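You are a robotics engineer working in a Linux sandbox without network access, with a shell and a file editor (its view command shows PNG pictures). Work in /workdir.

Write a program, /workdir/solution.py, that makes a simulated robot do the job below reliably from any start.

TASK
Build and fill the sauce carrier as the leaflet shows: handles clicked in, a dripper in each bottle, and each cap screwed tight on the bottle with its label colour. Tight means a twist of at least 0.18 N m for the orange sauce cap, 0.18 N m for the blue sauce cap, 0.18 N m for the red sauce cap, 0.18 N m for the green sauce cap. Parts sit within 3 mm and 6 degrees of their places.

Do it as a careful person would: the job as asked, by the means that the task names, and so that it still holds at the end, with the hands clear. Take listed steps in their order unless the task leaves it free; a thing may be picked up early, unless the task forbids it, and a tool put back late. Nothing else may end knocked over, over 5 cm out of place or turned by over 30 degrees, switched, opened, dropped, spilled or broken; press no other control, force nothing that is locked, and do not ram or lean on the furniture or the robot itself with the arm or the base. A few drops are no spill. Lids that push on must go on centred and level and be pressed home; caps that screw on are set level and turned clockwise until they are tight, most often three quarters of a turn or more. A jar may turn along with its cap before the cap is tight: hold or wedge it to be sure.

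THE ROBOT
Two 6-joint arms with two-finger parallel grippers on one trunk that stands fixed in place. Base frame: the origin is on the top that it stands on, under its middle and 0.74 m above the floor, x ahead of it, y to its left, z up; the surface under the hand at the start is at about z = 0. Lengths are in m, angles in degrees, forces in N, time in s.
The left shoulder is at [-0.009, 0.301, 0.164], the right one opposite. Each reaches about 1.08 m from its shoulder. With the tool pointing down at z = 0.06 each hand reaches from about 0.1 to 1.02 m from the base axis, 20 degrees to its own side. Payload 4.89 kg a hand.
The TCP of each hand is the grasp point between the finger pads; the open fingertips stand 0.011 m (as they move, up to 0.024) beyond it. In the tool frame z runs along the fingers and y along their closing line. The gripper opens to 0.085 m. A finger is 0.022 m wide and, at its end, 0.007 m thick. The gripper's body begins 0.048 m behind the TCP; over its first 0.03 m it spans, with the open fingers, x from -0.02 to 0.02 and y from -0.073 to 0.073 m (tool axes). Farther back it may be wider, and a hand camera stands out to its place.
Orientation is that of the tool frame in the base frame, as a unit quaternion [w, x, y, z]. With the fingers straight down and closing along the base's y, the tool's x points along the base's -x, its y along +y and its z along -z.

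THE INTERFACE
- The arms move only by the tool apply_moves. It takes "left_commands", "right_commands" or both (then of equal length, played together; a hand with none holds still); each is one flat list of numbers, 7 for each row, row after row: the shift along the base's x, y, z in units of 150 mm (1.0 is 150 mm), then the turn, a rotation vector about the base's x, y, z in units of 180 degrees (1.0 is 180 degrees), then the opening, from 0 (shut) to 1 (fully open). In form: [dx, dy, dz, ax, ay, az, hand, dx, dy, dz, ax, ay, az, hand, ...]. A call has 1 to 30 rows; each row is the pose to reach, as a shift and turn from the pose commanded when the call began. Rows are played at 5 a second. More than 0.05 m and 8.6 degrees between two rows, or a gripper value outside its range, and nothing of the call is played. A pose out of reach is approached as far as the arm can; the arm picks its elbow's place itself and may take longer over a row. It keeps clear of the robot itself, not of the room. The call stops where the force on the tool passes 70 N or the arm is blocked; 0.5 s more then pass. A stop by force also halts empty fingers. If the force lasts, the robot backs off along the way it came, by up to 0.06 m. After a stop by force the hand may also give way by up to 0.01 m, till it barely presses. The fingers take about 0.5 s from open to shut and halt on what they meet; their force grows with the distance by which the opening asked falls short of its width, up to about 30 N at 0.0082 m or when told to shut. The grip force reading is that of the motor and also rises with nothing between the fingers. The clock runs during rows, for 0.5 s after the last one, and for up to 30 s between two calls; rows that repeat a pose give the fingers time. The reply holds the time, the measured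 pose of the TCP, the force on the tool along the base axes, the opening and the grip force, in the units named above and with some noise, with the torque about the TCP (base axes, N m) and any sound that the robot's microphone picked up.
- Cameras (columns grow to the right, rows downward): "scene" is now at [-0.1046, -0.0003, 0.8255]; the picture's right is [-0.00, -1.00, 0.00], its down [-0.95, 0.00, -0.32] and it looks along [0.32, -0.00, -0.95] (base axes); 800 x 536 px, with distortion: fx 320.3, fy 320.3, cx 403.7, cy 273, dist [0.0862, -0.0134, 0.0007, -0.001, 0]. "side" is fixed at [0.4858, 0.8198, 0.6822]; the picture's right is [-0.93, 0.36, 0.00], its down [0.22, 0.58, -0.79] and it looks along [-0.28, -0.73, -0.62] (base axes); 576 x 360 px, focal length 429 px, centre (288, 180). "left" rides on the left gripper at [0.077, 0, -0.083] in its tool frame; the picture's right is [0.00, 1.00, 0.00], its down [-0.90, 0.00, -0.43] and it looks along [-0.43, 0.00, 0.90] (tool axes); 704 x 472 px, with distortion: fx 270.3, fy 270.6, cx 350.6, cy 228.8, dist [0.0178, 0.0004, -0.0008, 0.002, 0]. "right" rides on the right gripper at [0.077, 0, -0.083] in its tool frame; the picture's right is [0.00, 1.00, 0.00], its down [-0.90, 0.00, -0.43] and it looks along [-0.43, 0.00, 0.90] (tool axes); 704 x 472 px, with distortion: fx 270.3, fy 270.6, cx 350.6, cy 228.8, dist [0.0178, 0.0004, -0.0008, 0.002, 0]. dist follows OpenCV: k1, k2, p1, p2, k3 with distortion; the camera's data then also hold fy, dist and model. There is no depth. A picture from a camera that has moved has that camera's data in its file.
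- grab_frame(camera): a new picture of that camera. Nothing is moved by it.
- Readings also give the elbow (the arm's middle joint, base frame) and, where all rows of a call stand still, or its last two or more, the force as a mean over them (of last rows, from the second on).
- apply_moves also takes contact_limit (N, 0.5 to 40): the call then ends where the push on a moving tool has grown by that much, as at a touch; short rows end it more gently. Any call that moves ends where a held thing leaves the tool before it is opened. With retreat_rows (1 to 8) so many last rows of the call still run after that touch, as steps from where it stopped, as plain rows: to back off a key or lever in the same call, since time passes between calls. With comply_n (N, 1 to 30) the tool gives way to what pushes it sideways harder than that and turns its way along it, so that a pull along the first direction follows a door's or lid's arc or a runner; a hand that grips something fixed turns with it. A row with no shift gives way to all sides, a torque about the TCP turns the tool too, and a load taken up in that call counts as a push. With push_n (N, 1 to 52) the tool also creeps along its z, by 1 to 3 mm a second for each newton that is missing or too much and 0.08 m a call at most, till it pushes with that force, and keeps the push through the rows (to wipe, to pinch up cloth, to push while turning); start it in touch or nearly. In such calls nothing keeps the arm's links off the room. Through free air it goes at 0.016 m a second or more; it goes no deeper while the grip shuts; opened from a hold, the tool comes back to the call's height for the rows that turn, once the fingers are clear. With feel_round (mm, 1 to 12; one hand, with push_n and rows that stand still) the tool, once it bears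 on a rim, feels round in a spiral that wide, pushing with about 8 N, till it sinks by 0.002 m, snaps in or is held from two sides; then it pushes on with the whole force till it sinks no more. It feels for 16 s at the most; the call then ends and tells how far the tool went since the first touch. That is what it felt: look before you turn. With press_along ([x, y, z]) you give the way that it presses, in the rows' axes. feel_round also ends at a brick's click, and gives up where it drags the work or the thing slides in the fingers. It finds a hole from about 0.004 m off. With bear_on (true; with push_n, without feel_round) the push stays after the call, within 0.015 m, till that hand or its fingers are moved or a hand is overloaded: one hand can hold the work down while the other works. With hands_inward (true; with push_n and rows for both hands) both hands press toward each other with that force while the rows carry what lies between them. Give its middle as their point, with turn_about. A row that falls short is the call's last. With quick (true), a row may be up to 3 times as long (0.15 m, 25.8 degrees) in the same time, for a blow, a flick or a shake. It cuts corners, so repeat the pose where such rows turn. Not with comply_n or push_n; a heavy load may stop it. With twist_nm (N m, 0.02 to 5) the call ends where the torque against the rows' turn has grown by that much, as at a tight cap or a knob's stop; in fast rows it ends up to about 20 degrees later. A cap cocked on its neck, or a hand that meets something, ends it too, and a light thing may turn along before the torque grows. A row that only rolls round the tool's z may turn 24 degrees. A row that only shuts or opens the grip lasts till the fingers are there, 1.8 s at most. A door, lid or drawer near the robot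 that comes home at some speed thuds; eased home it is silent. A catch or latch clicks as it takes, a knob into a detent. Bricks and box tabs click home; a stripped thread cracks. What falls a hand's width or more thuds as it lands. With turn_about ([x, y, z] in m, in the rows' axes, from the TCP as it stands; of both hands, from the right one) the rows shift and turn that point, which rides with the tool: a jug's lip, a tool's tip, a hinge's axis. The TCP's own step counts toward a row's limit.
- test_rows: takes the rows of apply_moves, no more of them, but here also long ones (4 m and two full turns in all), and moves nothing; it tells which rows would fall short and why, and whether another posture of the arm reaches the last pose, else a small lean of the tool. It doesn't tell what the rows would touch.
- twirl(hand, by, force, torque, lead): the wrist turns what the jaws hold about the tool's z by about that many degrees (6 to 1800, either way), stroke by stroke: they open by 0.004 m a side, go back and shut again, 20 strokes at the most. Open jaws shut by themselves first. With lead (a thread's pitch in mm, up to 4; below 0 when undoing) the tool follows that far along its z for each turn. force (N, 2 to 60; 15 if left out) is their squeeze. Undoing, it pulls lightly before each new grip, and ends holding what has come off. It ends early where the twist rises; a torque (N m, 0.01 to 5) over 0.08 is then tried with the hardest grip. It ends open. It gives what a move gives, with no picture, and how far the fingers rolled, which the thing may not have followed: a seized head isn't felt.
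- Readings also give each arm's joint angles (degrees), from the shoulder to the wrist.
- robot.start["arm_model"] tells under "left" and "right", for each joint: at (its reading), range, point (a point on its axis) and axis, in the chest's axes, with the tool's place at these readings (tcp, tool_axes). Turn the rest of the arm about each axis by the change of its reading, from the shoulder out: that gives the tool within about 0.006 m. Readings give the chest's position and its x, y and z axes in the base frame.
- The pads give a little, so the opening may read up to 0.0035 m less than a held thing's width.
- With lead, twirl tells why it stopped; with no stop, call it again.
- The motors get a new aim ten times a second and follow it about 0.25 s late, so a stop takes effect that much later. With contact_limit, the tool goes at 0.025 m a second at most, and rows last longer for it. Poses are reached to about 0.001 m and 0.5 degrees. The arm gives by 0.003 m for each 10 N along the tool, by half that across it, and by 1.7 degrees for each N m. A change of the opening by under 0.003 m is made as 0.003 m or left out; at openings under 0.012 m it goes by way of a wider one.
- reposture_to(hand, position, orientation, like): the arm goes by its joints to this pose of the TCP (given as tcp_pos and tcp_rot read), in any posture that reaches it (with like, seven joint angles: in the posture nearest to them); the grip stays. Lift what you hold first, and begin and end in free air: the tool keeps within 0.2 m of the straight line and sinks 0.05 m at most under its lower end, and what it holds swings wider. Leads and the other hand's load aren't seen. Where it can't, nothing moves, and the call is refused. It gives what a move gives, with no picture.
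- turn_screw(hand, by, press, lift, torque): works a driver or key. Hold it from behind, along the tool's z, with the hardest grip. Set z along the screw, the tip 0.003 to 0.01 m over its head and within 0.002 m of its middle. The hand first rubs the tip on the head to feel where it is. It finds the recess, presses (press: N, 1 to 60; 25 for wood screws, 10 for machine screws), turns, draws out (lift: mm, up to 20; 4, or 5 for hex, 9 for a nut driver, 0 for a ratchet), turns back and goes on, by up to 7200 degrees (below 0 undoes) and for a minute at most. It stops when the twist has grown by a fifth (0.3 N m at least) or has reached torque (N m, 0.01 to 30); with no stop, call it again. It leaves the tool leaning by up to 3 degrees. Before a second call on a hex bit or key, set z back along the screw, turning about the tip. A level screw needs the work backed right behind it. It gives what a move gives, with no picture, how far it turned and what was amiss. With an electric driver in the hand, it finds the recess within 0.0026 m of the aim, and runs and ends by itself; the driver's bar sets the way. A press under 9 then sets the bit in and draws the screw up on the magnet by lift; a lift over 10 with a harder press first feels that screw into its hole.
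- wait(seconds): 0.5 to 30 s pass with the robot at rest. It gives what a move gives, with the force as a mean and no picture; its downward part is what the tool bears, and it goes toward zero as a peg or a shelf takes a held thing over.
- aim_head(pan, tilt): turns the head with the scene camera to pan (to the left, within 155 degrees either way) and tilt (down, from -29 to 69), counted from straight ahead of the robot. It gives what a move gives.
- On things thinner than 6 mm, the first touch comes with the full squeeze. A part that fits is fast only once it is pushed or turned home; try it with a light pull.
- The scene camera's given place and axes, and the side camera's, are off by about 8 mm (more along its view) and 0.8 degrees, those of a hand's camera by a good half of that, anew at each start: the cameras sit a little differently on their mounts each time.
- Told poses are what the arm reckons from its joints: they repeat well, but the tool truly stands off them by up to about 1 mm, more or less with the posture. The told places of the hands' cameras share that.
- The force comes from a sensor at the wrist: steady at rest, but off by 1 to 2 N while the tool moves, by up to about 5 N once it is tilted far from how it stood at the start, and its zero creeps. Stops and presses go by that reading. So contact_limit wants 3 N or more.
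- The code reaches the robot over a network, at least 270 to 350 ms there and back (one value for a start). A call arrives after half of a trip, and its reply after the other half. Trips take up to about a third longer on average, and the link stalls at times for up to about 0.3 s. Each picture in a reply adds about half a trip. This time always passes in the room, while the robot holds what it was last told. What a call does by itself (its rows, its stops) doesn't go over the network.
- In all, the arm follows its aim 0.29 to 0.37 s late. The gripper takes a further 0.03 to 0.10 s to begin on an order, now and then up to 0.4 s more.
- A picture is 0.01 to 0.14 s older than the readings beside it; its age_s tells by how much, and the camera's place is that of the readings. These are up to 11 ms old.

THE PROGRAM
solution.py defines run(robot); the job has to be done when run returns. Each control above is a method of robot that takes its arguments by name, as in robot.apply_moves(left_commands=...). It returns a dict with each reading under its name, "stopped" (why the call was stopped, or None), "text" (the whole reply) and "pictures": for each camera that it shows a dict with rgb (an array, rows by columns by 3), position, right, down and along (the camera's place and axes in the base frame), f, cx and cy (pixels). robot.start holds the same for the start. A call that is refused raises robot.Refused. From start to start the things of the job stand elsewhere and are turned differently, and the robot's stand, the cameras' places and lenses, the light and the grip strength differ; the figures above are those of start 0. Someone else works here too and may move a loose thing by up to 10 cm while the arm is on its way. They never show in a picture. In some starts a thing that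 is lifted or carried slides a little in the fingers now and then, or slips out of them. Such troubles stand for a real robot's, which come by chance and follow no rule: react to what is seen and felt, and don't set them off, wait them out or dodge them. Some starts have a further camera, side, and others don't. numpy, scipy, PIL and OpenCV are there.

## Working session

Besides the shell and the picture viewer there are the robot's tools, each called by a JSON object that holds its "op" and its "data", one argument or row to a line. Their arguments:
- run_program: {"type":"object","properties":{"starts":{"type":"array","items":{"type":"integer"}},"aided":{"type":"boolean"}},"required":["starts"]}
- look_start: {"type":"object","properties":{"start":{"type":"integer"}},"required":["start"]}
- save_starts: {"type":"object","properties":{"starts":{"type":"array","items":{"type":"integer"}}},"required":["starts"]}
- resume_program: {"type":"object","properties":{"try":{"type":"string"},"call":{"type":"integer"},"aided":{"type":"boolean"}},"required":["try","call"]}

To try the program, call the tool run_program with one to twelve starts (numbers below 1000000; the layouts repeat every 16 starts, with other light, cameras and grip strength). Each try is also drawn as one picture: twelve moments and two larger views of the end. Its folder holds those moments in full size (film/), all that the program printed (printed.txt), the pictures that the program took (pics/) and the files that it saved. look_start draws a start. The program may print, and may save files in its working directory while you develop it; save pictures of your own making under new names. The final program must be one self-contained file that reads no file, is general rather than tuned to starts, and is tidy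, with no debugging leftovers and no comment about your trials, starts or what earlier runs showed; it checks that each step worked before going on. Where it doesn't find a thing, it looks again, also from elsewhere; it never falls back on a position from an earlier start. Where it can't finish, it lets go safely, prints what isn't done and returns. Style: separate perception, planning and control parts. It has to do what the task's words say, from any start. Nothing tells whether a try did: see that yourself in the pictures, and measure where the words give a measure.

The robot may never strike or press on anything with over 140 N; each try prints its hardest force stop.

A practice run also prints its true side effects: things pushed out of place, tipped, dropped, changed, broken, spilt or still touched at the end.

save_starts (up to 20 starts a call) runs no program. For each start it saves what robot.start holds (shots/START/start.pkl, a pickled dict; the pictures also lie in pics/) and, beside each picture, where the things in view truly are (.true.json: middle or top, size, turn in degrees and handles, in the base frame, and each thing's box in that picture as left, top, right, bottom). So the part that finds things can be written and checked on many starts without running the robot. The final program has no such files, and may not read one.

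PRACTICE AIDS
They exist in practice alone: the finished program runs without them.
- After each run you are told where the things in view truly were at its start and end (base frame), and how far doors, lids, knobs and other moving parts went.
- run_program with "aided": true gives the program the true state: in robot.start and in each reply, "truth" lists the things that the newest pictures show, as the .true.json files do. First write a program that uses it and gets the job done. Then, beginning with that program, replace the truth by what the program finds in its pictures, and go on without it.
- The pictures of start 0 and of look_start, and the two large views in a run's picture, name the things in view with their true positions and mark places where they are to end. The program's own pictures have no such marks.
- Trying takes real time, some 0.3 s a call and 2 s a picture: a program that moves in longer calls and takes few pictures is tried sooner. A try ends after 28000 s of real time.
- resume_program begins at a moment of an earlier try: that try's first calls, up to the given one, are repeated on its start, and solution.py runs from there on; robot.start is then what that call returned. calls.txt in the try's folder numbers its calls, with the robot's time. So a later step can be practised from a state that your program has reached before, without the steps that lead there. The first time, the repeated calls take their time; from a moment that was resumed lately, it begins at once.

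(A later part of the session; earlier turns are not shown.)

```bash
cd /workdir; cat src/h_hand.py src/i_job.py
```

```text
# ======================================================================================
# Control: one arm
# ======================================================================================

ROW_UNITS = np.array([0.15] * 3 + [np.pi] * 3)
BRISK, STEADY, CAREFUL, CREEP = 0.042, 0.016, 0.005, 0.002  # metres per row
TURN_PER_ROW = 7.5 * DEG
TIPPING_FORCE, TIPPING_TORQUE = 2.5, 0.2


class Setback(Exception):
    """Something did not go as planned; the step can be tried again."""


class Hindrance(Setback):
    """An arm did not get to a posture, or could not work there."""

    def __init__(self, side, posture, reason):
        super().__init__(f"the {side} arm {reason}")
        self.side, self.posture = side, posture


class Hand:
    """Moves one arm and reads its sensors. `readings` is shared by both hands."""

    def __init__(self, robot, readings, side):
        self.robot, self.readings, self.side = robot, readings, side
        shoulder = np.add(robot.start["arm_model"][side]["point"][0], robot.start["chest position"])
        self.linkage = Linkage(shoulder)
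        self.mount, self.gains = NOMINAL_MOUNT, np.ones(3)
        self.opening, self.gripping = FULLY_OPEN, False
        self.load, self.load_width = None, 0.0
        self.load_pose = self.load_as_grasped = None
        self.among_things = False
        self.heard_click = False

    def read(self, name):
        return np.array(self.readings[f"{self.side}_{name}"], float)

    @property
    def pose(self):
        rotation = Rotation.from_quat(np.roll(self.read("tcp_rot"), -1))
        return shift(self.read("tcp_pos")) @ turn(rotation.as_rotvec())

    @property
    def height(self):
        return self.read("tcp_pos")[2]

    @property
    def twist(self):
        return self.read("ft_torque")[2]

    @property
    def posture(self):
        return self.posture_for(self.pose)

    def posture_for(self, pose):
        return self.linkage.postures(pose[None])[0]

    @property
    def width(self):
        return float(np.clip(self.read("width"), 0, FULLY_OPEN))

    @property
    def load_points(self):
        return apply(self.load_pose, self.load.kind.shape.extremes) if self.load else np.zeros((0, 3))

    def picture(self):
        return Picture(self.robot.grab_frame(camera=self.side)["pictures"][self.side], self.gains)

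    def send(self, steps, **options):
        """Plays one row for each step from the present pose. True if a touch ended it early."""
        rows = np.c_[np.array(steps) / ROW_UNITS, np.full(len(steps), self.opening / FULLY_OPEN)]
        try:
            reply = self.robot.apply_moves(**{f"{self.side}_commands": rows.ravel().tolist()}, **options)
        except self.robot.Refused as refusal:
            raise Setback(f"a move was refused: {refusal}") from refusal
        self.readings.clear()
        self.readings.update(reply)
        self.among_things |= "contact_limit" in options
        self.heard_click |= any(sound in str(reply.get("heard")) for sound in ("snap", "click"))
        self._check_load()
        stopped = bool(reply["stopped"]) and (bool(self.load) or "left the tool" not in reply["stopped"])
        if stopped and "contact_limit" not in options:
            raise Hindrance(self.side, self.posture, reply["stopped"])
        return stopped

    def _check_load(self):
        part = self.load
        if part:
            part.pose = self.pose @ self.load_pose
            if self.width < 0.5 * self.load_width:
                self.load, self.gripping = None, False
                part.pose, part.state, part.doubted = raised(part.pose, -part.corners[:, 2].min()), LOOSE, True
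                raise Setback(f"the {part.kind.name} slipped out of the fingers")

    def _travel(self, poses_at, stride, **options):
        """Goes along poses_at(0..1), setting off and arriving gently."""
        way = poses_at(np.linspace(0, 1, 21))
        steps = 20 * np.array([difference(after, before) for before, after in zip(way, way[1:])])
        rows = max(length(steps[:, :3]).max() / stride, length(steps[:, 3:]).max() / TURN_PER_ROW, 1)
        calls = int(max(rows // 29, length(steps[:, 3:]).max() // (165 * DEG))) + 1
        paces = np.r_[0.5, np.ones(int(np.ceil(rows / calls)) - 1), 0.5]
        for call in range(calls):
            poses = poses_at((call + np.cumsum(paces) / paces.sum()) / calls)
            if self.send([difference(pose, self.pose) for pose in poses], **options):
                return True
            if length(difference(poses[-1], self.pose) * [1, 1, 1, 0.1, 0.1, 0.1]) > 6 * MM:
                raise Hindrance(self.side, self.posture, "fell short of its aim")
        return False

    def follow(self, route):
        self.among_things = False
        for posture in route:
            start = self.posture
            self._travel(lambda shares: self.linkage.poses(start + np.outer(shares, posture - start)), BRISK)

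    def glide(self, pose, stride=STEADY, **options):
        """Goes straight to a pose. With contact_limit, True if it touched something on the way."""
        start = self.pose
        step = difference(pose, start)
        return self._travel(lambda shares: [nudged(start, share * step) for share in shares], stride, **options)

    def close_in(self, pose):
        """Goes to a pose along the tool's z, feeling for anything in the way."""
        self.glide(backed_off(pose, 0.04))
        if self.glide(pose, CAREFUL, contact_limit=6):
            raise Hindrance(self.side, self.posture, "met something")
        self.settle_at(pose)

    def settle_at(self, pose, beyond=0.0):
        """Makes small corrections till the TCP, or a point beyond it, is as near to its aim as the arm allows."""
        for tolerance in np.array([0.3, 0.35, 0.4, 0.5, 0.65]) * MM:
            error = difference(pose, self.pose)
            if beyond:
                error = np.r_[apply(pose - self.pose, beyond * Z), 0, 0, 0]
            if length(error * [1, 1, 0.2, 0, 0, 0.06]) < tolerance:
                return
            self.send([error])

    def set_opening(self, opening, gripping=False):
        self.opening, self.gripping = min(opening, FULLY_OPEN), gripping
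        self.send(np.zeros((2, 6)))

    def pinch(self, width):
        """Shuts the fingers on something of this width. If there is none, they open again."""
        self.set_opening(0, gripping=True)
        closed_on_it = max(width - 4.5 * MM, 0.4 * width) < self.width < width + 3 * MM
        if not closed_on_it:
            self.set_opening(max(width, self.width) + FINGER_PLAY)
        return closed_on_it

    def hold(self, part, pose_in_tool):
        self.load, self.load_width = part, self.width
        self.load_pose = self.load_as_grasped = pose_in_tool
        part.state, part.carrier = HELD, None

    def let_go(self):
        if self.load:
            self.load.state, self.load = LOOSE, None
        self.set_opening(self.width + FINGER_PLAY)

    def back_off(self):
        self.send(np.linspace(0, difference(backed_off(self.pose, STAND_OFF), self.pose), 6)[1:])
        self.among_things = False

    def withdraw(self):
        """Lets go of whatever the fingers hold, and backs out from among the things."""
        if self.gripping and self.width > 2 * MM:
            self.let_go()
        if self.among_things:
            self.back_off()

    def touch_down(self, reach):
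        """Goes down, by this much at most, till the tool or its load bears on something."""
        return self.glide(raised(self.pose, -reach), CREEP, contact_limit=5)

    def wiggle_in(self):
        """Lowers a long load by 0.008 m in small circles, in which each of its ends finds its groove.

        True if it still bears on something. An end that bears alone tips the load between the
        pads under a small force, but its torque shows.
        """
        start, force, torque = self.pose, self.read("force"), self.read("ft_torque")
        shares = np.linspace(0, 1, 31)[1:, None]
        circles = 1.7 * MM * np.sin(np.pi * shares) ** 0.4 * np.resize(circle(8), (30, 3))
        touched = self.send(np.c_[circles - 8 * MM * shares * Z, np.zeros((30, 3))], contact_limit=10)
        bearing = (self.read("force") - force)[2] / TIPPING_FORCE
        tipping = abs((self.read("ft_torque") - torque) @ start[:3, 1]) / TIPPING_TORQUE
        return touched or (bearing > 0.5 and tipping > 0.5 and bearing + tipping > 1.3)

    def press(self, force):
        """Presses down on what the tool touches, and keeps pressing."""
        self.send(np.zeros((8, 6)), push_n=force, press_along=[0, 0, -1], bear_on=True)

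    def wipe(self, stroke):
        """Goes along a level stroke, bearing lightly on what the tool touches."""
        self.send(np.linspace(0, np.r_[stroke, 0, 0, 0], 17)[1:], push_n=8, press_along=[0, 0, -1])

    def ease_off(self, sideways=(0, 0)):
        """Ends a hard press, in which the arm has sprung back by about 0.02 m and given way sideways."""
        self.send(np.linspace(0, np.r_[sideways, 0.022, 0, 0, 0], 6)[1:])

    def spin_to(self, spin, point, per_row=TURN_PER_ROW, **options):
        """Turns the upright tool to this spin, keeping it at the point, or over it while it pushes."""
        for remaining_calls in range(int(abs(spin - self.posture[5]) // (170 * DEG)) + 1, 0, -1):
            angle = (spin - self.posture[5]) / remaining_calls
            height = self.height if "push_n" in options else point[2]
            upright = standing(np.r_[point[:2], height], yaw_of(self.pose @ TOOL_DOWN)) @ TOOL_DOWN
            angles = np.linspace(0, angle, int(abs(angle) / per_row) + 2)
            self.send([difference(pose, self.pose) for pose in upright @ turn(np.outer(angles, -Z))], **options)


# ======================================================================================
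# Control: looking at things and handling them
# ======================================================================================

SOCKET_DEPTH = 0.018
INSECURE_SLIDE = 0.01
SEARCH_ROUNDS = [np.r_[[0 * Z], circle(count) * radius * MM] for count, radius in ((4, 0.8), (6, 1.4), (8, 2.2))]


class Bench:
    """Both hands at work: they get about, look, pick things up and set them down."""

    def __init__(self, robot):
        readings = dict(robot.start)
        self.hands = {side: Hand(robot, readings, side) for side in SIDES}
        self.scene = Scene()
        self.planner = Planner(self.scene, {side: hand.linkage for side, hand in self.hands.items()},
                               lambda side: self.hands[side].posture)
        self.origin = None

    def go(self, hand, posture):
        """Brings an arm to a posture by a free way, with the other arm out of that way."""
        other = self.hands[OTHER[hand.side]]
        for arm, goal in (other, self.planner.parking(other.side)), (hand, posture):
            if length((goal - arm.posture) * TRAVEL_WEIGHTS) > (0.03 if arm is other else 0.002):
                route = self.planner.route(arm.side, goal, max(arm.width, arm.opening), arm.load_points)
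                if route is None:
                    raise Hindrance(arm.side, goal, "has no free way")
                arm.follow(route)

    def view_from(self, hand):
        """A new picture by a hand's camera."""
        screens = [(shape_of(CAMERA_POLE), np.eye(4))]
        for arm in self.hands.values():
            capsules = arm.linkage.capsules(arm.posture[None])[0]
            screens += [(shape_of(capsules[:Linkage.ELBOW] if arm is hand else capsules), np.eye(4)),
                        (hand_shape(arm.width), arm.pose)]
        return View(hand.picture(), hand.pose @ hand.mount, tuple(screens))

    def look_at(self, hand, *things):
        """Measures the things and the hand's load from where the hand is."""
        view, places = self.view_from(hand), [thing.corners for thing in things]
        if hand.load:
            hand.load_pose = pose_in_hand(view, hand.load.kind, hand.pose, hand.load_as_grasped)
            hand.load.pose = hand.pose @ hand.load_pose
        self.scene.update(view)
        for thing, place in zip(things, places):
            if not self.scene.measure(view, thing) or length(thing.corners - place).max() > 0.018:
                raise Hindrance(hand.side, hand.posture, f"does not see the {thing.kind.name} where it was")
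        return view

    def get_ready(self):
        """Draws the arms up and in, finds where their cameras sit and looks round their shoulders."""
        for hand in self.hands.values():
            heading, reach = hand.posture[:2]
            pictures = [hand.picture()]
            for posture in ((heading, reach, CRUISE, 0, 0, 0),
                            (heading, 0.36, CRUISE, 0, 0, 0),
                            (heading, 0.36, CRUISE, 0, 0, hand.linkage.outward * 100 * DEG)):
                hand.follow([np.array(posture)])
                pictures.append(hand.picture())
            hand.mount = measure_mount(pictures)
            hand.gains = measure_gains(pictures, hand.mount)
            self.look_at(hand)

    def find(self, *kinds):
        """Looks from one place after another till no thing of these kinds is lacking."""
        looks = []
        while self.scene.lacking(*kinds):
            lacking = self.scene.lacking(*kinds)
            if len(looks) == 20:
                self.scene.believe_lying(*lacking)
                raise Setback("it can't find: " + ", ".join(kind.name for kind in lacking))
            target = self.planner.next_target(lacking, looks)
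            hand = self.go_to_see(target, max(kind.viewing_distance for kind in lacking),
                                  [view.eye for view, _ in looks])
            looks.append((self.view_from(hand), target))
            self.scene.update(looks[-1][0], widen=0.02 * max(len(looks) - 6, 0))

    def go_to_see(self, target, nearest, earlier_eyes):
        for side, posture in self.planner.viewpoints(target, nearest, earlier_eyes)[:6]:
            try:
                self.go(self.hands[side], posture)
                return self.hands[side]
            except Setback as setback:
                print(f"Trying another viewpoint: {setback}.")
        raise Setback("no viewpoint can be reached")

    def stand_before(self, hand, thing, grip, opening):
        """Brings the hand to a little short of a grip on a thing, from where it can take a close look."""
        hand.opening = min(opening, FULLY_OPEN)
        self.go(hand, hand.posture_for(backed_off(thing.pose @ grip, STAND_OFF)))
        if abs(hand.width - hand.opening) > 3 * MM:
            hand.set_opening(opening)

    def grasp(self, thing, transfer):
        """Shuts the transfer's hand on a thing. Gives the thing's pose in the tool frame."""
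        hand, pinch = self.hands[transfer.side], transfer.pinch
        self.stand_before(hand, thing, transfer.grip, pinch.opening)
        self.look_at(hand, thing)
        hand.close_in(backed_off(thing.pose @ transfer.grip, 2 * MM * pinch.on_shoulder))
< truncated lines 317-356 >
...return hand.height - aim[2, 3]

    def slide_in(self, hand, goal, depth, slack, offsets):
        """Slides the load down a seat till it bears within `slack` of its goal.

        Where it bears on an edge, it is lifted and tried at the next offset. If none will do,
        it ends above the seat again and gives False.
        """
        height = depth
        hand.glide(raised(goal @ inverse(hand.load_pose), depth + 0.014), CAREFUL)
        for offset in offsets:
            height = self.lower_load(hand, shift(offset) @ goal, height + 3 * MM)
            if height is None:
                break
            if height < slack:
                return True
            hand.glide(raised(hand.pose, 3 * MM))
        hand.glide(raised(hand.pose, goal[2, 3] + depth + HOVER - hand.load.pose[2, 3]))
        return False

    @staticmethod
    def release(hand, pose, carrier, state=LOOSE):
        part = hand.load
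        hand.let_go()
        part.pose, part.state, part.carrier = pose, state, carrier
        hand.back_off()

    def set_down(self, hand, spot, carrier=None):
        """Stands the load on a free spot, or in a socket of the carrier."""
        self.hover_over(hand, spot, LIFT)
        self.look_at(hand)
        if not self.slide_in(hand, spot, SOCKET_DEPTH, 0.012, SEARCH_ROUNDS[1]):
            raise Setback(f"the {hand.load.kind.name} can't be set down")
        self.release(hand, spot, carrier)

    def draw_out(self, part):
        """Rolls or slides a lying part some way out of a tight place, under shut fingers. True if they met it."""
        plan = None if is_upright(part.pose) else self.planner.drawing_out(part)
        if plan is None:
            return False
        side, pose, stroke = plan
        hand, grip = self.hands[side], inverse(part.pose) @ pose
        self.stand_before(hand, part, grip, 0)
        self.look_at(hand, part)
        hand.close_in(raised(part.pose @ grip, 0.012))
        if not hand.touch_down(0.017):
            return False
        part.pose, part.doubted = shift(stroke / 2) @ part.pose, True
        hand.wipe(stroke)
        return True

    def recover(self):
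        """Leaves both hands empty and clear of the things. A load goes back where it came from."""
        for hand in self.hands.values():
            if hand.load:
                if hand.among_things:
                    hand.among_things = False
                    hand.glide(raised(hand.pose, LIFT))
                self.set_down(hand, *self.origin)
            if hand.among_things:
                hand.withdraw()
                self.look_at(hand)

    def stand_clear(self):
        """Lowers any load till it bears and lets go, and parks both arms."""
        for hand in sorted(self.hands.values(), key=lambda hand: not (hand.load or hand.among_things)):
            try:
                if hand.load:
                    hand.touch_down(hand.height)
                hand.withdraw()
                self.go(hand, self.planner.parking(hand.side))
            except Setback as setback:
                print(f"The {hand.side} hand stays where it is: {setback}.")


# ======================================================================================
# Control: the job
# ======================================================================================

TIGHT_TWIST = 0.18
TIGHT_CAP_HEIGHT = 0.14
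THREAD_ANGLE = 660 * DEG
HARD_PRESS = 51
SEATED = 2.5 * MM
ATTEMPTS = 8


class Job:
    """Builds the carrier step by step, as the leaflet shows."""

    def __init__(self, robot):
        self.bench = Bench(robot)
        self.hands, self.scene, self.planner = self.bench.hands, self.bench.scene, self.bench.planner
        self.fastenings = {CAP: (self.screw_on, self.centre), HANDLE: (self.click_in,)}
        self.parts_in = {}
        self.finished = set()
        self.approved_base = None

    @property
    def base(self):
        return self.scene.all_of(BASE)[0]

    def support_of(self, seat):
        """The thing that takes the seat's part."""
        if seat.kind in (DRIPPER, CAP):
            return next(part for other, part in self.parts_in.items()
                        if other.kind is BOTTLE and other.sauce == seat.sauce)
        return self.base

    def goal_of(self, seat):
        goal, support = seat.pose_on(self.base.pose), self.support_of(seat)
        if support.kind is BOTTLE:
            goal[:2, 3] = support.pose[:2, 3]
        return goal

    # ---- bringing things ----

    def bring_base_within_reach(self):
        """Slides the base a little if the arms can't do all their work on it where it stands."""
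        if self.approved_base and length(self.base.corners - self.approved_base.corners).max() < 0.015:
            return
        slide = None if self.planner.can_finish_on(self.base.pose) else self.planner.base_shift(self.base)
        if slide:
            hand = self.hands[slide.side]
            self.bench.grasp(self.base, slide)
            hand.glide(slide.goal @ slide.grip, CAREFUL, contact_limit=15)
            self.scene.move(self.base, slide.goal)
            hand.withdraw()
            self.bench.look_at(hand, self.base)
        self.approved_base = copy.copy(self.base)

    def insert(self, hand, seat, spin):
        part, support, depth = hand.load, self.support_of(seat), seat.depth * MM
        self.bench.hover_over(hand, self.goal_of(seat) @ spin, depth + HOVER)
        for either in self.hands.values():
            either.heard_click = False
        for offsets in SEARCH_ROUNDS:
            self.bench.look_at(hand, support)
            goal = self.goal_of(seat) @ spin
            if self.bench.slide_in(hand, goal, depth, seat.slack * MM, offsets):
                felt_home = part.pose[2, 3] < goal[2, 3] + SEATED
                self.bench.release(hand, goal, support, FITTED)
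                self.parts_in[seat] = part
                if (seat.kind not in self.fastenings and felt_home
                        and self.scene.measure(self.bench.view_from(hand), part)):
                    self.finished.add(seat)
                return
        raise Setback(f"the {seat} does not go down into its place")

    def choose_transfer(self, seats):
        """Gives one of these seats, its part's pose there, a part for it and the transfer that brings it nearer."""
        for self.planner.housing_berth in USUAL_BERTH, TIGHT_BERTH:
            for seat, part in itertools.product(self.planner.in_order(seats, self.base), self.scene.besides()):
                goal = self.goal_of(seat)
                transfer = seat.takes(part) and self.planner.transfer(part, goal, seat.depth * MM + HOVER)
                if transfer:
                    return seat, goal, part, transfer
        part = next(filter(seats[0].takes, self.scene.besides()), None)
        if part and not self.bench.draw_out(part):
            self.scene.disbelieve(part)
        raise Setback(f"no hand can bring the {seats[0]}")

    def bring(self, seats):
        """Takes a part one move nearer to one of these seats."""
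        self.bench.find(BASE, seats[0].kind)
        self.bring_base_within_reach()
        seat, goal, part, transfer = self.choose_transfer(seats)
        hand = self.bench.pick_up(part, transfer)
        if transfer.goal is goal:
            self.insert(hand, seat, transfer.spin)
        else:
            self.bench.set_down(hand, transfer.goal @ transfer.spin)

    # ---- fastening ----

    def stand_over(self, cap, turned=0):
        """Brings a hand over a cap, turned by about this angle from where its stroke begins.

        Gives the hand, its grip on the cap and the spins open to it.
        """
        plan = self.planner.turning(cap.top)
        if plan is None:
            raise Setback("no hand can turn the cap")
        hand, spins = self.hands[plan[0]], plan[1][:, 5]
        grip = inverse(cap.pose) @ hand.linkage.poses(plan[1])[np.argmin(np.abs(spins[0] - turned - spins))]
        self.bench.stand_before(hand, cap, grip, CAP_WIDTH + FINGER_PLAY)
        self.scene.refer_to(self.bench.look_at(hand, cap), self.base)
        return hand, cap.pose @ grip, spins

    @staticmethod
    def pinch_cap(hand):
        if not hand.pinch(CAP_WIDTH):
            raise Setback("the fingers did not close on the cap")

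    def screw_on(self, seat):
        """Runs a cap down its thread between the fingers, and tightens it."""
        cap = self.parts_in[seat]
        hand, grip, spins = self.stand_over(cap)
        if cap.pose[2, 3] > TIGHT_CAP_HEIGHT + MM:
            hand.close_in(grip)
            strokes = int(np.ceil(THREAD_ANGLE / np.ptp(spins) - 0.01))
            for _ in range(strokes):
                self.pinch_cap(hand)
                hand.spin_to(spins[0] - THREAD_ANGLE / strokes, cap.top, push_n=8)
                point = np.r_[cap.top[:2], hand.height]
                hand.let_go()
                hand.spin_to(spins[0], point, 20 * DEG, quick=True)
        self.tighten(hand, cap, spins)

    @staticmethod
    def tighten(hand, cap, spins):
        """Turns a cap under pressing fingertips till they slip on it.

        The pressure wedges the bottle against the base, so that it can't turn along.
        """
        touch_height = TIGHT_CAP_HEIGHT + CAP.shape.bounds.high[2] + fingertip(0)
        hand.glide(shift(np.r_[cap.top[:2], touch_height + 0.012] - hand.pose[:3, 3]) @ hand.pose)
        hand.set_opening(0)
        idle = hand.twist
        if not hand.touch_down(0.017) or abs(hand.height - touch_height) > 2.5 * MM:
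            raise Setback("the cap did not run down its thread")
        cap.pose[2, 3] = TIGHT_CAP_HEIGHT
        hand.press(HARD_PRESS)
        twists, given_way = [0], np.zeros(2)
        for spin in spins[3:27:3]:
            given_way += hand.pose[:2, 3] - cap.top[:2]
            hand.spin_to(spin, cap.top, 4 * DEG, push_n=HARD_PRESS, bear_on=True)
            twists.append(hand.twist - idle)
            if sorted(twists)[-2] > 1.35 * TIGHT_TWIST:
                break
        hand.ease_off(given_way)
        hand.back_off()
        if sorted(twists)[-2] < 1.2 * TIGHT_TWIST:
            raise Setback(f"the cap took a twist of only {sorted(twists)[-2]:.2f} N m")

    def centre(self, seat):
        """Lifts a bottle by its cap back to the middle of its cell, if tightening has moved it.

        It is measured from two sides, so that the camera's errors cancel.
        """
        cap, bottle = self.parts_in[seat], self.support_of(seat)
        for tolerance in np.array([1.4, 1.5, 1.7, 1.9]) * MM:
            error = np.zeros(3)
            for turned in np.pi, 0:
                hand, grip, _ = self.stand_over(cap, turned)
                error[:2] += (seat.pose_on(self.base.pose)[:2, 3] - cap.top[:2]) / 2
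            bottle.pose[:2, 3] = cap.top[:2]
            if length(error) < tolerance:
                return
            hand.close_in(grip)
            self.pinch_cap(hand)
            lifted = raised(hand.pose, 5 * MM)
            hand.glide(lifted)
            hand.settle_at(shift(error) @ lifted, beyond=grip[2, 3] - bottle.pose[2, 3])
            hand.touch_down(0.011)
            hand.withdraw()
        raise Setback("the bottle does not stay in the middle of its cell")

    def stand_to_press(self, part):
        """Brings shut fingers over a part. Gives the hand, and its pose on the part's top in the part's frame."""
        plan = self.planner.pressing(part, standing(part.top, yaw_of(part.pose)))
        if plan is None:
            raise Setback(f"no hand can press the {part.kind.name}")
        hand, grip = self.hands[plan[0]], inverse(part.pose) @ plan[1]
        self.bench.stand_before(hand, part, grip, 0)
        return hand, grip

    def feel_height(self, seat):
        """Makes sure, by a touch on its top, of a part that was not both felt and seen to go home."""
        part = self.parts_in[seat]
        hand, grip = self.stand_to_press(part)
        touched = hand.glide(raised(part.pose @ grip, 0.02), CAREFUL, contact_limit=5) or hand.touch_down(0.026)
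        excess = hand.height - (part.pose @ grip)[2, 3]
        hand.back_off()
        if not touched or excess > SEATED:
            part.pose, part.doubted = raised(part.pose, max(excess, 0)), not touched
            self.start_over(seat)

    def click_in(self, seat):
        handle = self.parts_in[seat]
        hand, grip = self.stand_to_press(handle)
        self.bench.look_at(hand, handle)
        hand.close_in(raised(handle.pose @ grip, 0.01))
        if not hand.touch_down(0.016):
            raise Setback("the fingers met no handle")
        hand.press(HARD_PRESS)
        hand.ease_off()
        hand.back_off()
        if not any(hand.heard_click for hand in self.hands.values()):
            raise Setback("the handle did not click")

    def start_over(self, seat):
        """Counts a seat as empty again, so that its part is taken up and fitted anew."""
        print(f"The {seat} does not sit in its place.")
        part = self.parts_in.pop(seat)
        part.state, part.carrier = LOOSE, None if part.doubted else part.carrier

    # ---- the whole ----

    def persist(self, action, *arguments):
        """Does something, starting over after setbacks. True if it worked in the end."""
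        for postures in self.planner.hindered.values():
            postures.clear()
        for attempt in range(ATTEMPTS + 1):
            try:
                if attempt:
                    self.bench.recover()
                if attempt < ATTEMPTS:
                    action(*arguments)
                    return True
            except Setback as setback:
                print(f"Setback: {setback}.")
                if isinstance(setback, Hindrance):
                    self.planner.hindered[setback.side].append(setback.posture)
        return False

    def do_step(self, seats):
        """Fills the seats of one of the leaflet's steps. True if the next step can follow."""
        for _ in range(4 * len(seats)):
            empty = [seat for seat in seats if seat not in self.parts_in]
            if not empty:
                return True
            if not self.persist(self.bring, empty):
                break
            for seat in (self.parts_in.keys() & empty) - self.finished:
                results = [self.persist(fasten, seat) for fasten in self.fastenings.get(seat.kind, [self.feel_height])]
                if all(results) and seat in self.parts_in:
                    self.finished.add(seat)
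        return False

    def run(self):
        if self.persist(self.bench.get_ready) and self.persist(self.bench.find, *FIXTURES, BOTTLE, CAP, HANDLE):
            for step in LEAFLET_STEPS:
                if not self.do_step(step):
                    break
        self.bench.stand_clear()
        undone = [str(seat) for seat in SEATS if seat not in self.finished]
        print(f"Not done: {', '.join(undone)}." if undone else "The carrier is built and filled.")


def run(robot):
    Job(robot).run()
```

```bash
cd /workdir; cat dev/util.py dev/debug.py dev/t_ends.py dev/t_plan.py; ls runs | tail -20
```

```text
import pickle, numpy as np, sys, time, glob
sys.path.insert(0,'/workdir/dev')
from lib import *
from rect import rect, sheet
np.set_printoptions(precision=2,suppress=True,linewidth=200)
U=np.r_[[MM]*3,[DEG]*3]
def dataset(s,tags=('survey',),run='014'):
    truth,log=pickle.load(open(f'/workdir/runs/{run}_start{s}/views.pkl','rb'))
    M={side:measure_mount([Picture(l[2]) for l in [l for l in log if l[1]==side][1:3]]) for side in ('left','right')}
    V=[View(Picture(l[2]),l[3][l[1]][0]@M[l[1]],[(hand_shape(.085),l[3][l[1]][0])]) for l in log if l[0] in tags]
    return truth,V
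def rv(v,o,u,w,ur,vr,s,grid=10,gamma=1): return rect({'rgb':v.picture.rgb},o,u,w,ur,vr,s,grid,gamma,v.project)
def dimfit(obs, groups, spread=1.2):
    """obs: (view, shape, pose); groups: name -> f(points mm)-> displacement per mm"""
    A=[];ms=[]
    for v,sh,P in obs:
        m=EdgeMatch(v,sh,P,1.6)
        J=np.stack([np.sum((v.project(apply(P,m.points+f(m.points*1000)*1e-4))-m.pixels)*m.normals,1)*10 for f in groups.values()],1)
        A.append(J); ms.append(m)
    x=np.zeros(len(groups))
    for it in range(12):
        N=np.eye(len(x))*.5; g=-x*.5
        for J,m in zip(A,ms):
            m.spread=spread*(1.6 if it<5 else 1); gap,sup=m.pull(J@x); w=m.weights*sup/(sup+.3)
            N+=J.T@(J*w[:,None]); g+=J.T@(gap*w)
        x+=np.linalg.solve(N,g)
    sd=np.sqrt(np.diag(np.linalg.inv(N)))
    print('  '.join(f'{k}:{a:+.2f}({s:.2f})' for k,a,s in zip(groups,x,sd)))
def coord(ax,val,cond=lambda p:True):
    def f(p):
        d=np.zeros_like(p); v=np.abs(p[:,ax]) if ax<2 else p[:,ax]
        d[:,ax]=(np.abs(v-val)<1e-3)*cond(p)*(np.sign(p[:,ax]) if ax<2 else 1); return d
    return f
def overlay(v,items,sc=2,crop=None,gamma=.7):
    im=cv2.resize((255*(v.picture.rgb.clip(0,255)/255)**gamma).astype(np.uint8),None,fx=sc,fy=sc,interpolation=cv2.INTER_CUBIC)
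    for sh,P in items:
        m=EdgeMatch(v,sh,P,1); gap,sup=m.pull()
        for (x,y),s in zip((m.pixels+.5)*sc-.5,sup):
            c=(0,255,0) if s>.25 else (255,0,255)
            if sc>=2: cv2.circle(im,(int(round(x*16)),int(round(y*16))),12,c,-1,cv2.LINE_AA,4)
            else: im[int(round(y)),int(round(x))]=c
    if crop: im=im[int(crop[1]*sc):int(crop[3]*sc),int(crop[0]*sc):int(crop[2]*sc)]
    return im
import json
from PIL import Image
MOUNTS=pickle.load(open('/workdir/dev/mounts.pkl','rb'))
def pic3(run,name,width=None):
    f=glob.glob(f'/workdir/runs/{run}_start3/pics/{name}_*.json')[0]; c=json.load(open(f)); c['rgb']=np.array(Image.open(f[:-4]+'png').convert('RGB'))
    side='left' if 'left' in f else 'right'
    T=shift(-np.array({'left':[1.23,-.43,-.25],'right':[.36,-.19,-.08]}[side])*MM)@told_camera_pose(c)@inverse(NOMINAL_MOUNT)
    v=View(Picture(c),T@MOUNTS[3,side],[(hand_shape(width),T)] if width is not None else []); v.tool=T; return v
def true_things(truth,caps=True):
    out=[]
    for t in truth:
        n=t['name']; k=[K for w,K in(('base',BASE),('slat',SLAT),('divider',DIVIDER),('handle',HANDLE),('bottle',BOTTLE),('dripper',DRIPPER),(' cap',CAP)) if w in n]
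        if not k: continue
        k=k[0]; c=[c for w,c in(('comeback','orange'),('ranch','blue'),('pepper','red'),('green','green'),('orange','orange'),('blue','blue'),('red ','red')) if w in n]
        P=standing(t['centre'],t['yaw']*DEG)@shift(-k.shape.middle)
        th=Thing(k,P,sauce=c[0] if c else ''); th.tilt=t.get('tilt',0); out.append(th)
    b=[t for t in out if t.kind is BOTTLE and t.sauce=='green']
    if caps and b:
        for dx,c in((-.07,'green'),(0,'orange'),(.07,'red')):
            th=Thing(CAP,shift([dx,.075,0])@b[0].pose,sauce=c); th.tilt=0; out.append(th)
    return out

def told_camera_pose(picture):
    pose = shift(picture["position"])
    pose[:3, :3] = Rotation.from_matrix(np.c_[picture["right"], picture["down"], picture["along"]]).as_matrix()
    return pose

def looks(run):
    out=[]; f=open(f'/workdir/runs/{run}/looks.pkl','rb')
    while True:
        try: out.append(pickle.load(f))
        except EOFError: break
    files=sorted(glob.glob(f'/workdir/runs/{run}/pics/*.json'))
    metas=[(x,json.load(open(x))) for x in files]
    for l in out:
        c=[x for x,m in metas if l['side'] in x.split('/')[-1] and np.allclose(m['position'],l['frame']['position'],atol=1e-6) and np.allclose(m['along'],l['frame']['along'],atol=1e-6)]
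        l['file']=c[0][:-4]+'png' if c else None
    return out
KN={k.name:k for k in KINDS+(LEAFLET,)}
def things_of(l):
    T=[Thing(**{**{('tints' if k=='tint' else k):((v,) if k=='tint' else v) for k,v in t.items()},'kind':KN[t['kind']]}) for t in l['things']]
    for t in T: t.carrier=None if t.carrier is None else T[t.carrier]
    return T
def view_of(l):
    fr=dict(l['frame']); fr['rgb']=np.array(Image.open(l['file']).convert('RGB')); h=l['hands'][l['side']]
    screens=[(shape_of(CAMERA_POLE),np.eye(4))]
    for side,a in l['hands'].items():
        L=Linkage(a['shoulder']); c=L.capsules(L.postures(a['pose'][None]))[0]
        screens+=[(shape_of(c[:3] if side==l['side'] else c),np.eye(4)),(hand_shape(a['width']),a['pose'])]
    return View(Picture(fr,h.get('gains',(1,1,1))),h['pose']@h['mount'],tuple(screens))
def save(name,*ims,cols=None):
    h=max(i.shape[0] for i in ims); w=max(i.shape[1] for i in ims); cols=cols or len(ims); rows=(len(ims)+cols-1)//cols
    W=np.zeros((h*rows,w*cols,3),np.uint8)
    for k,i in enumerate(ims): W[k//cols*h:k//cols*h+i.shape[0],k%cols*w:k%cols*w+i.shape[1]]=i
    Image.fromarray(W).save(f'/workdir/pics/{name}.png')
_LC={}
def look(run,n):
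    if run not in _LC: _LC[run]=looks(run)
    return next(l for l in _LC[run] if l['n']==n)
def planner_of(l):
    sc=Scene(); sc.things=things_of(l); L={a:Linkage(h['shoulder']) for a,h in l['hands'].items()}
    post={a:L[a].postures(h['pose'][None])[0] for a,h in l['hands'].items()}
    P=Planner(sc,L,lambda a:post[a]); P.post=post; return sc,P


# ---- development only: logging wrapper ----
import pickle as _pk, time as _tm, traceback as _tb, builtins as _bi, copy as _cp
np.set_printoptions(precision=2, suppress=True, linewidth=220)
_U = np.r_[[MM] * 3, [DEG] * 3]
class _Spy:
    def __init__(s, robot):
        s.r, s.start, s.Refused, s.n, s.t, s.frame = robot, robot.start, robot.Refused, 0, 0, None
        s.truth = robot.start.get('truth'); s.npic = 0
    def apply_moves(s, **k):
        rep = s.r.apply_moves(**k); s.n += 1; s.t = rep['time_s']
        a = 'left' if 'left_commands' in k else 'right'
        extra = {q: (v[:110].replace('the force on the tool changed by as much as was asked; the commanded pose now', 'touch') if isinstance(v, str) else v) for q, v in rep.items() if v and not q.startswith(('left_', 'right_', 'chest', 'head', 'text', 'time', 'pict', 'truth')) and 'joints allow' not in q}
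        _log(f"  mv {a[0]} n{len(k[a + '_commands']) // 7} { {q: v for q, v in k.items() if 'commands' not in q} or ''} p{(np.array(rep[a + '_tcp_pos']) * 1000).round(1)} w{rep[a + '_width'] * 1000:.1f} F{np.array(rep[a + '_force'])} T{np.array(rep[a + '_ft_torque'])} {extra or ''}")
        return rep
    def wait(s, **k):
        rep = s.r.wait(**k); s.n += 1; s.t = rep['time_s']; return rep
    def test_rows(s, **k):
        s.n += 1; return s.r.test_rows(**k)
    def grab_frame(s, **k):
        rep = s.r.grab_frame(**k); s.n += 1; s.frame = rep['pictures'][k['camera']]; s.truth = rep.get('truth'); return rep
def _log(text):
    _LOG.write(f"{_SPY.n} {_SPY.t:.0f} {text}\n"); _LOG.flush()
def print(*a):
    _log('PRINT ' + ' '.join(map(str, a))); _bi.print(f'{_SPY.n}', *[str(x)[:110] for x in a])
def _true_gap(t):
    word = {'base': 'base', 'slat': 'slat', 'cap': ' cap'}.get(t.kind.name, t.kind.name)
    c = [x for x in _SPY.truth or [] if word in x['name']]
    if not c: return ''
    x = min(c, key=lambda x: length(np.array(x['centre']) - t.middle))
    return f" true-est{((np.array(x['centre']) - t.middle) * 1000).round(1)} yaw{x['yaw']} tilt{x.get('tilt', 0)}"
def _show(x):
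    if isinstance(x, Thing): return f"<{x.sauce} {x.kind.name} {(x.pose[:3, 3] * 1000).round(1)} y{yaw_of(x.pose) / DEG:.1f} up{x.pose[2, 2]:.2f} {x.state}{'?' * int(x.doubted)}>"
    if isinstance(x, Hand): return x.side
    if isinstance(x, Seat): return f'{x}{x.place}'
    if isinstance(x, Kind): return x.name
    if isinstance(x, Transfer): return f"T({x.side} w{x.pinch.width} lean{np.arccos(np.clip(-x.grip[2, 2], -1, 1)) / DEG:.0f} c{x.cost:.2f})"
    if isinstance(x, np.ndarray) and x.shape == (4, 4): return str((x[:3, 3] * 1000).round(1))
    if isinstance(x, (list, tuple)): return '[' + ','.join(_show(y) for y in x[:4]) + ']'
    if isinstance(x, float): return f'{x:.4f}'
    return str(x).replace('\n', '')[:60]
def _trace(cls, *names):
    for name in names:
        def make(f, name):
            def g(self, *a, **k):
                _log(f"{name} {' '.join(map(_show, a))}"); t0 = _tm.process_time(); r = f(self, *a, **k)
                if cls not in (Job, Bench) or name == 'lower_load': _log(f"  {name} -> {_show(r)} cpu{_tm.process_time() - t0:.1f}")
                return r
            return g
        f = cls.__dict__[name]
        setattr(cls, name, make((lambda f: lambda self, *a, **k: f.__func__(*a, **k))(f) if isinstance(f, staticmethod) else f, name))
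def _state(job):
    job = _JOB[0]
    T = job.scene.things
    return dict(things=[{**t.__dict__, 'kind': t.kind.name, 'carrier': T.index(t.carrier) if t.carrier in T else None} for t in T],
                parts_in={SEATS.index(s): T.index(p) for s, p in job.parts_in.items() if p in T}, finished=[SEATS.index(s) for s in job.finished],
                hands={a: dict(pose=h.pose, width=h.width, mount=h.mount, gains=h.gains, opening=h.opening, load=T.index(h.load) if h.load else None, load_pose=h.load_pose, load_width=h.load_width, shoulder=h.linkage.shoulder) for a, h in job.hands.items()})
_JOB = []
_init = Job.__init__
def _ini(self, robot): _JOB.append(self); _init(self, robot)
Job.__init__ = _ini
_view_from = Bench.view_from
def _view(self, hand):
    v = _view_from(self, hand)
    with open('looks.pkl', 'ab') as f: _pk.dump(dict(n=_SPY.n, side=hand.side, frame={k: x for k, x in _SPY.frame.items() if k != 'rgb'}, truth=_SPY.truth, **_state(self)), f)
    return v
Bench.view_from = _view
_update = Scene.update
def _upd(self, view, *a, **k):
    old = {t: (t.doubted, t.pose) for t in self.things}; t0 = _tm.process_time(); _update(self, view, *a, **k)
    _log(f"  update cpu{_tm.process_time() - t0:.1f} " + ' '.join(['+' + _show(t) + f's{t.support:.2f}' + _true_gap(t) for t in self.things if t not in old] + ['-' + _show(t) for t in old if t not in self.things] + ['~' + _show(t) + _true_gap(t) for t in self.things if t in old and old[t][0] != t.doubted]))
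Scene.update = _upd
_check = Scene.measure
def _chk(self, view, thing):
    p = thing.pose; t0 = _tm.process_time(); r = _check(self, view, thing)
    _log(f"  closeup {r} {_show(thing)} moved{(difference(thing.pose, p) / _U)[[0, 1, 5]]} sup{EdgeMatch(view.past(self.besides(thing)), thing.kind.shape, thing.pose, 1.2).support:.2f}{_true_gap(thing)} cpu{_tm.process_time() - t0:.1f}")
    return r
Scene.measure = _chk
_pih = pose_in_hand
def pose_in_hand(view, kind, tool, expected):
    r = _pih(view, kind, tool, expected)
    _log(f"  inhand {kind.name} {difference(r, expected) / _U} sup{EdgeMatch(view, kind.shape, tool @ r, 1.2).mean_support:.2f}{_true_gap(Thing(kind, tool @ r))}")
    return r
_trace(Bench, 'find', 'go_to_see', 'stand_before', 'pick_up', 'lower_load', 'set_down', 'recover', 'stand_clear')
_trace(Job, 'insert', 'screw_on', 'click_in', 'feel_height', 'centre')
_trace(Planner, 'base_shift'); _trace(Hand, 'wiggle_in')
_trace(Room, 'route')
_RESUME = None
def _restore(spy):
    st = _RESUME; spy.n = st['n']
    spy.start = {**spy.wait(seconds=0.5), 'arm_model': {a: {'point': [h['shoulder']]} for a, h in st['hands'].items()}, 'chest position': [0, 0, 0]}
    job = Job(spy); KN = {k.name: k for k in KINDS + (LEAFLET,)}
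    T = job.scene.things = [Thing(**{**{('tints' if k == 'tint' else k): ((v,) if k == 'tint' else v) for k, v in t.items()}, 'kind': KN[t['kind']]}) for t in st['things']]
    for t in T: t.carrier = None if t.carrier is None else T[t.carrier]
    job.parts_in = {SEATS[s]: T[p] for s, p in st['parts_in'].items()}; job.finished = {SEATS[s] for s in st['finished']}
    for a, h in st['hands'].items():
        H = job.hands[a]; H.mount, H.opening, H.load_pose, H.load_width = h['mount'], h['opening'], h['load_pose'], h['load_width']
        H.load_as_grasped = H.load_pose; H.gains = h.get('gains', np.ones(3)); H.load = None if h['load'] is None else T[h['load']]
    job.bench.get_ready = lambda: None
    if job.parts_in: job.approved_base = copy.copy(job.base)
    return job
def _resume(spy): _restore(spy).run()
def run(robot):
    global _LOG, _SPY
    _LOG = open('log.txt', 'w'); _SPY = _Spy(robot); t0 = _tm.time()
    try:
        if _RESUME: _resume(_SPY)
        else: Job(_SPY).run()
    except Exception:
        _log(_tb.format_exc()); _bi.print(_tb.format_exc()[-500:])
    _bi.print(f'calls {_SPY.n} sim {_SPY.t:.0f} cpu {_tm.process_time():.0f}')
from util import *
# end gaps and overreach at all looks
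G=[]
for run in sorted(glob.glob('/workdir/runs/033_*')):
    run=run.split('/')[-1]; L=looks(run); prev={}
    for l in L:
        sc,P=planner_of(l); s=l['side']; h=l['hands'][s]
        if not sc.all_of(LEAFLET): continue
        load=np.zeros((0,3)) if h['load'] is None else apply(h['load_pose'],sc.things[h['load']].kind.shape.extremes)
        r=P.room(s,False); p=P.post[s][None]
        g=r.clearance(p,h['width'],load,1)[0]; g2=r.clearance(p,max(h['width'],prev.get(s,0)),load,1)[0]; prev[s]=h['width']
        G.append((g,g2,P.linkages[s].overreach(p)[0]/DEG,run,l['n']))
print(len(G))
for k in 0,1: print([(round(g[k]*1000,1),g[3][-3:],g[4]) for g in sorted(G,key=lambda g:g[k])[:12]])
print([(round(g[2],1),g[3][-3:],g[4]) for g in sorted(G,key=lambda g:-g[2])[:12]])
from util import *
Y0=[0,.15,.6,.15,0,.15,.55,.15,.25,.55,.5,.15,.35,.15,.15,.25]
def true_scene(s):
    S=Scene(); x0=0 if s in (0,2,4,10) else .05; y0=Y0[s]
    truth=json.load(open(f'/workdir/shots/{s}/pics/000_scene.true.json'))
    truth=truth if isinstance(truth,list) else truth['things']
    S.things=true_things(truth)+[Thing(LEAFLET,shift([.455+x0,y0,0])),Thing(BLUE_TRAY,shift([.285+x0,y0+.3,0])),Thing(WHITE_TRAY,shift([.285+x0,y0-.285,0]))]
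    for t in S.things:
        if getattr(t,'tilt',0)>5:
            yaw={0:134,2:-101,4:18}[s]*DEG
            t.pose=standing(np.r_[t.middle[:2],S.floor_at(t.middle[None])],yaw)@t.kind.resting_poses[1]
    bc={0:(.191,-.316,.004),2:(.18,.215,.004),3:(.225,-.17,.004),8:(.112,.017,0),9:(.217,.228,.004),14:(.141,-.137,0)}.get(s,(.14,y0-.33 if y0<.4 else 0.02,0))
    S.things.append(Thing(CAP,shift(bc),sauce='blue'))
    return S
if __name__=='__main__':
  for s in map(int,sys.argv[1:]):
    S=true_scene(s); L={'left':Linkage([.06,.42,.164]),'right':Linkage([.06,-.42,.164])}
    Q={k:np.array([0,.36,.42,0,0,0.]) for k in L}; P=Planner(S,L,Q.get); base=S.all_of(BASE)[0]; t00=time.time()
    ok=P.can_finish_on(base.pose); print('start',s,'can finish',ok,round(time.time()-t00,1),end=' ')
    if not ok:
        tr=P.base_shift(base); print(tr and (tr.side,difference(tr.goal,base.pose)/U),round(time.time()-t00,1),end='')
        if tr: base.pose=tr.goal
    print(); out=[]
    def go(side,pose,w,load=np.zeros((0,3))):
        Q[OTHER[side]]=P.parking(OTHER[side]); q=L[side].postures(pose[None])[0]
        r=P.route(side,q,w,load); Q[side]=q; return 'X' if r is None else len(r)
    for step in LEAFLET_STEPS:
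        todo=P.in_order(step,base)
        while todo:
            t0=time.time()
            for seat,t in ((seat,t) for seat in todo for t in S.things if seat.takes(t)):
                goal=seat.pose_on(base.pose); tr=P.transfer(t,goal,seat.depth*MM+HOVER)
                if tr: break
            else: out.append(f'!!NO PLAN {[str(x) for x in todo]}'); break
            a=go(tr.side,backed_off(t.pose@tr.grip,STAND_OFF),tr.pinch.width*MM+FINGER_PLAY); Q[tr.side]=L[tr.side].postures(raised(t.pose@tr.grip,LIFT)[None])[0]
            t.state=HELD; direct=tr.goal is goal
            b=go(tr.side,raised(tr.goal@tr.spin@tr.grip,seat.depth*MM+HOVER if direct else LIFT),tr.pinch.width*MM,apply(inverse(tr.grip),t.kind.shape.corners[::max(1,len(t.kind.shape.corners)//50)]))
            t.pose=tr.goal@tr.spin; t.state=FITTED if direct else LOOSE; Q[tr.side]=L[tr.side].postures(backed_off(t.pose@tr.grip,STAND_OFF)[None])[0]
            if direct: todo.remove(seat)
            lean=np.arccos(np.clip(-tr.grip[2,2],-1,1))/DEG
            out.append(f"{seat.sauce[:1]}{seat.kind.name[:2]}:{tr.side[0].upper()}{'' if lean<1 else round(lean)}{'' if direct else '>RELAY'+str(tr.goal[:2,3])}({a}{b})")
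    print('  ',' '.join(out),round(time.time()-t00))
031_start88
031_start89
031_start90
031_start92
031_start94
031_start95
032_start82
033_start208
033_start210
033_start212
033_start213
033_start214
033_start215
033_start217
033_start218
033_start219
033_start220
033_start221
033_start223
034_start223
```

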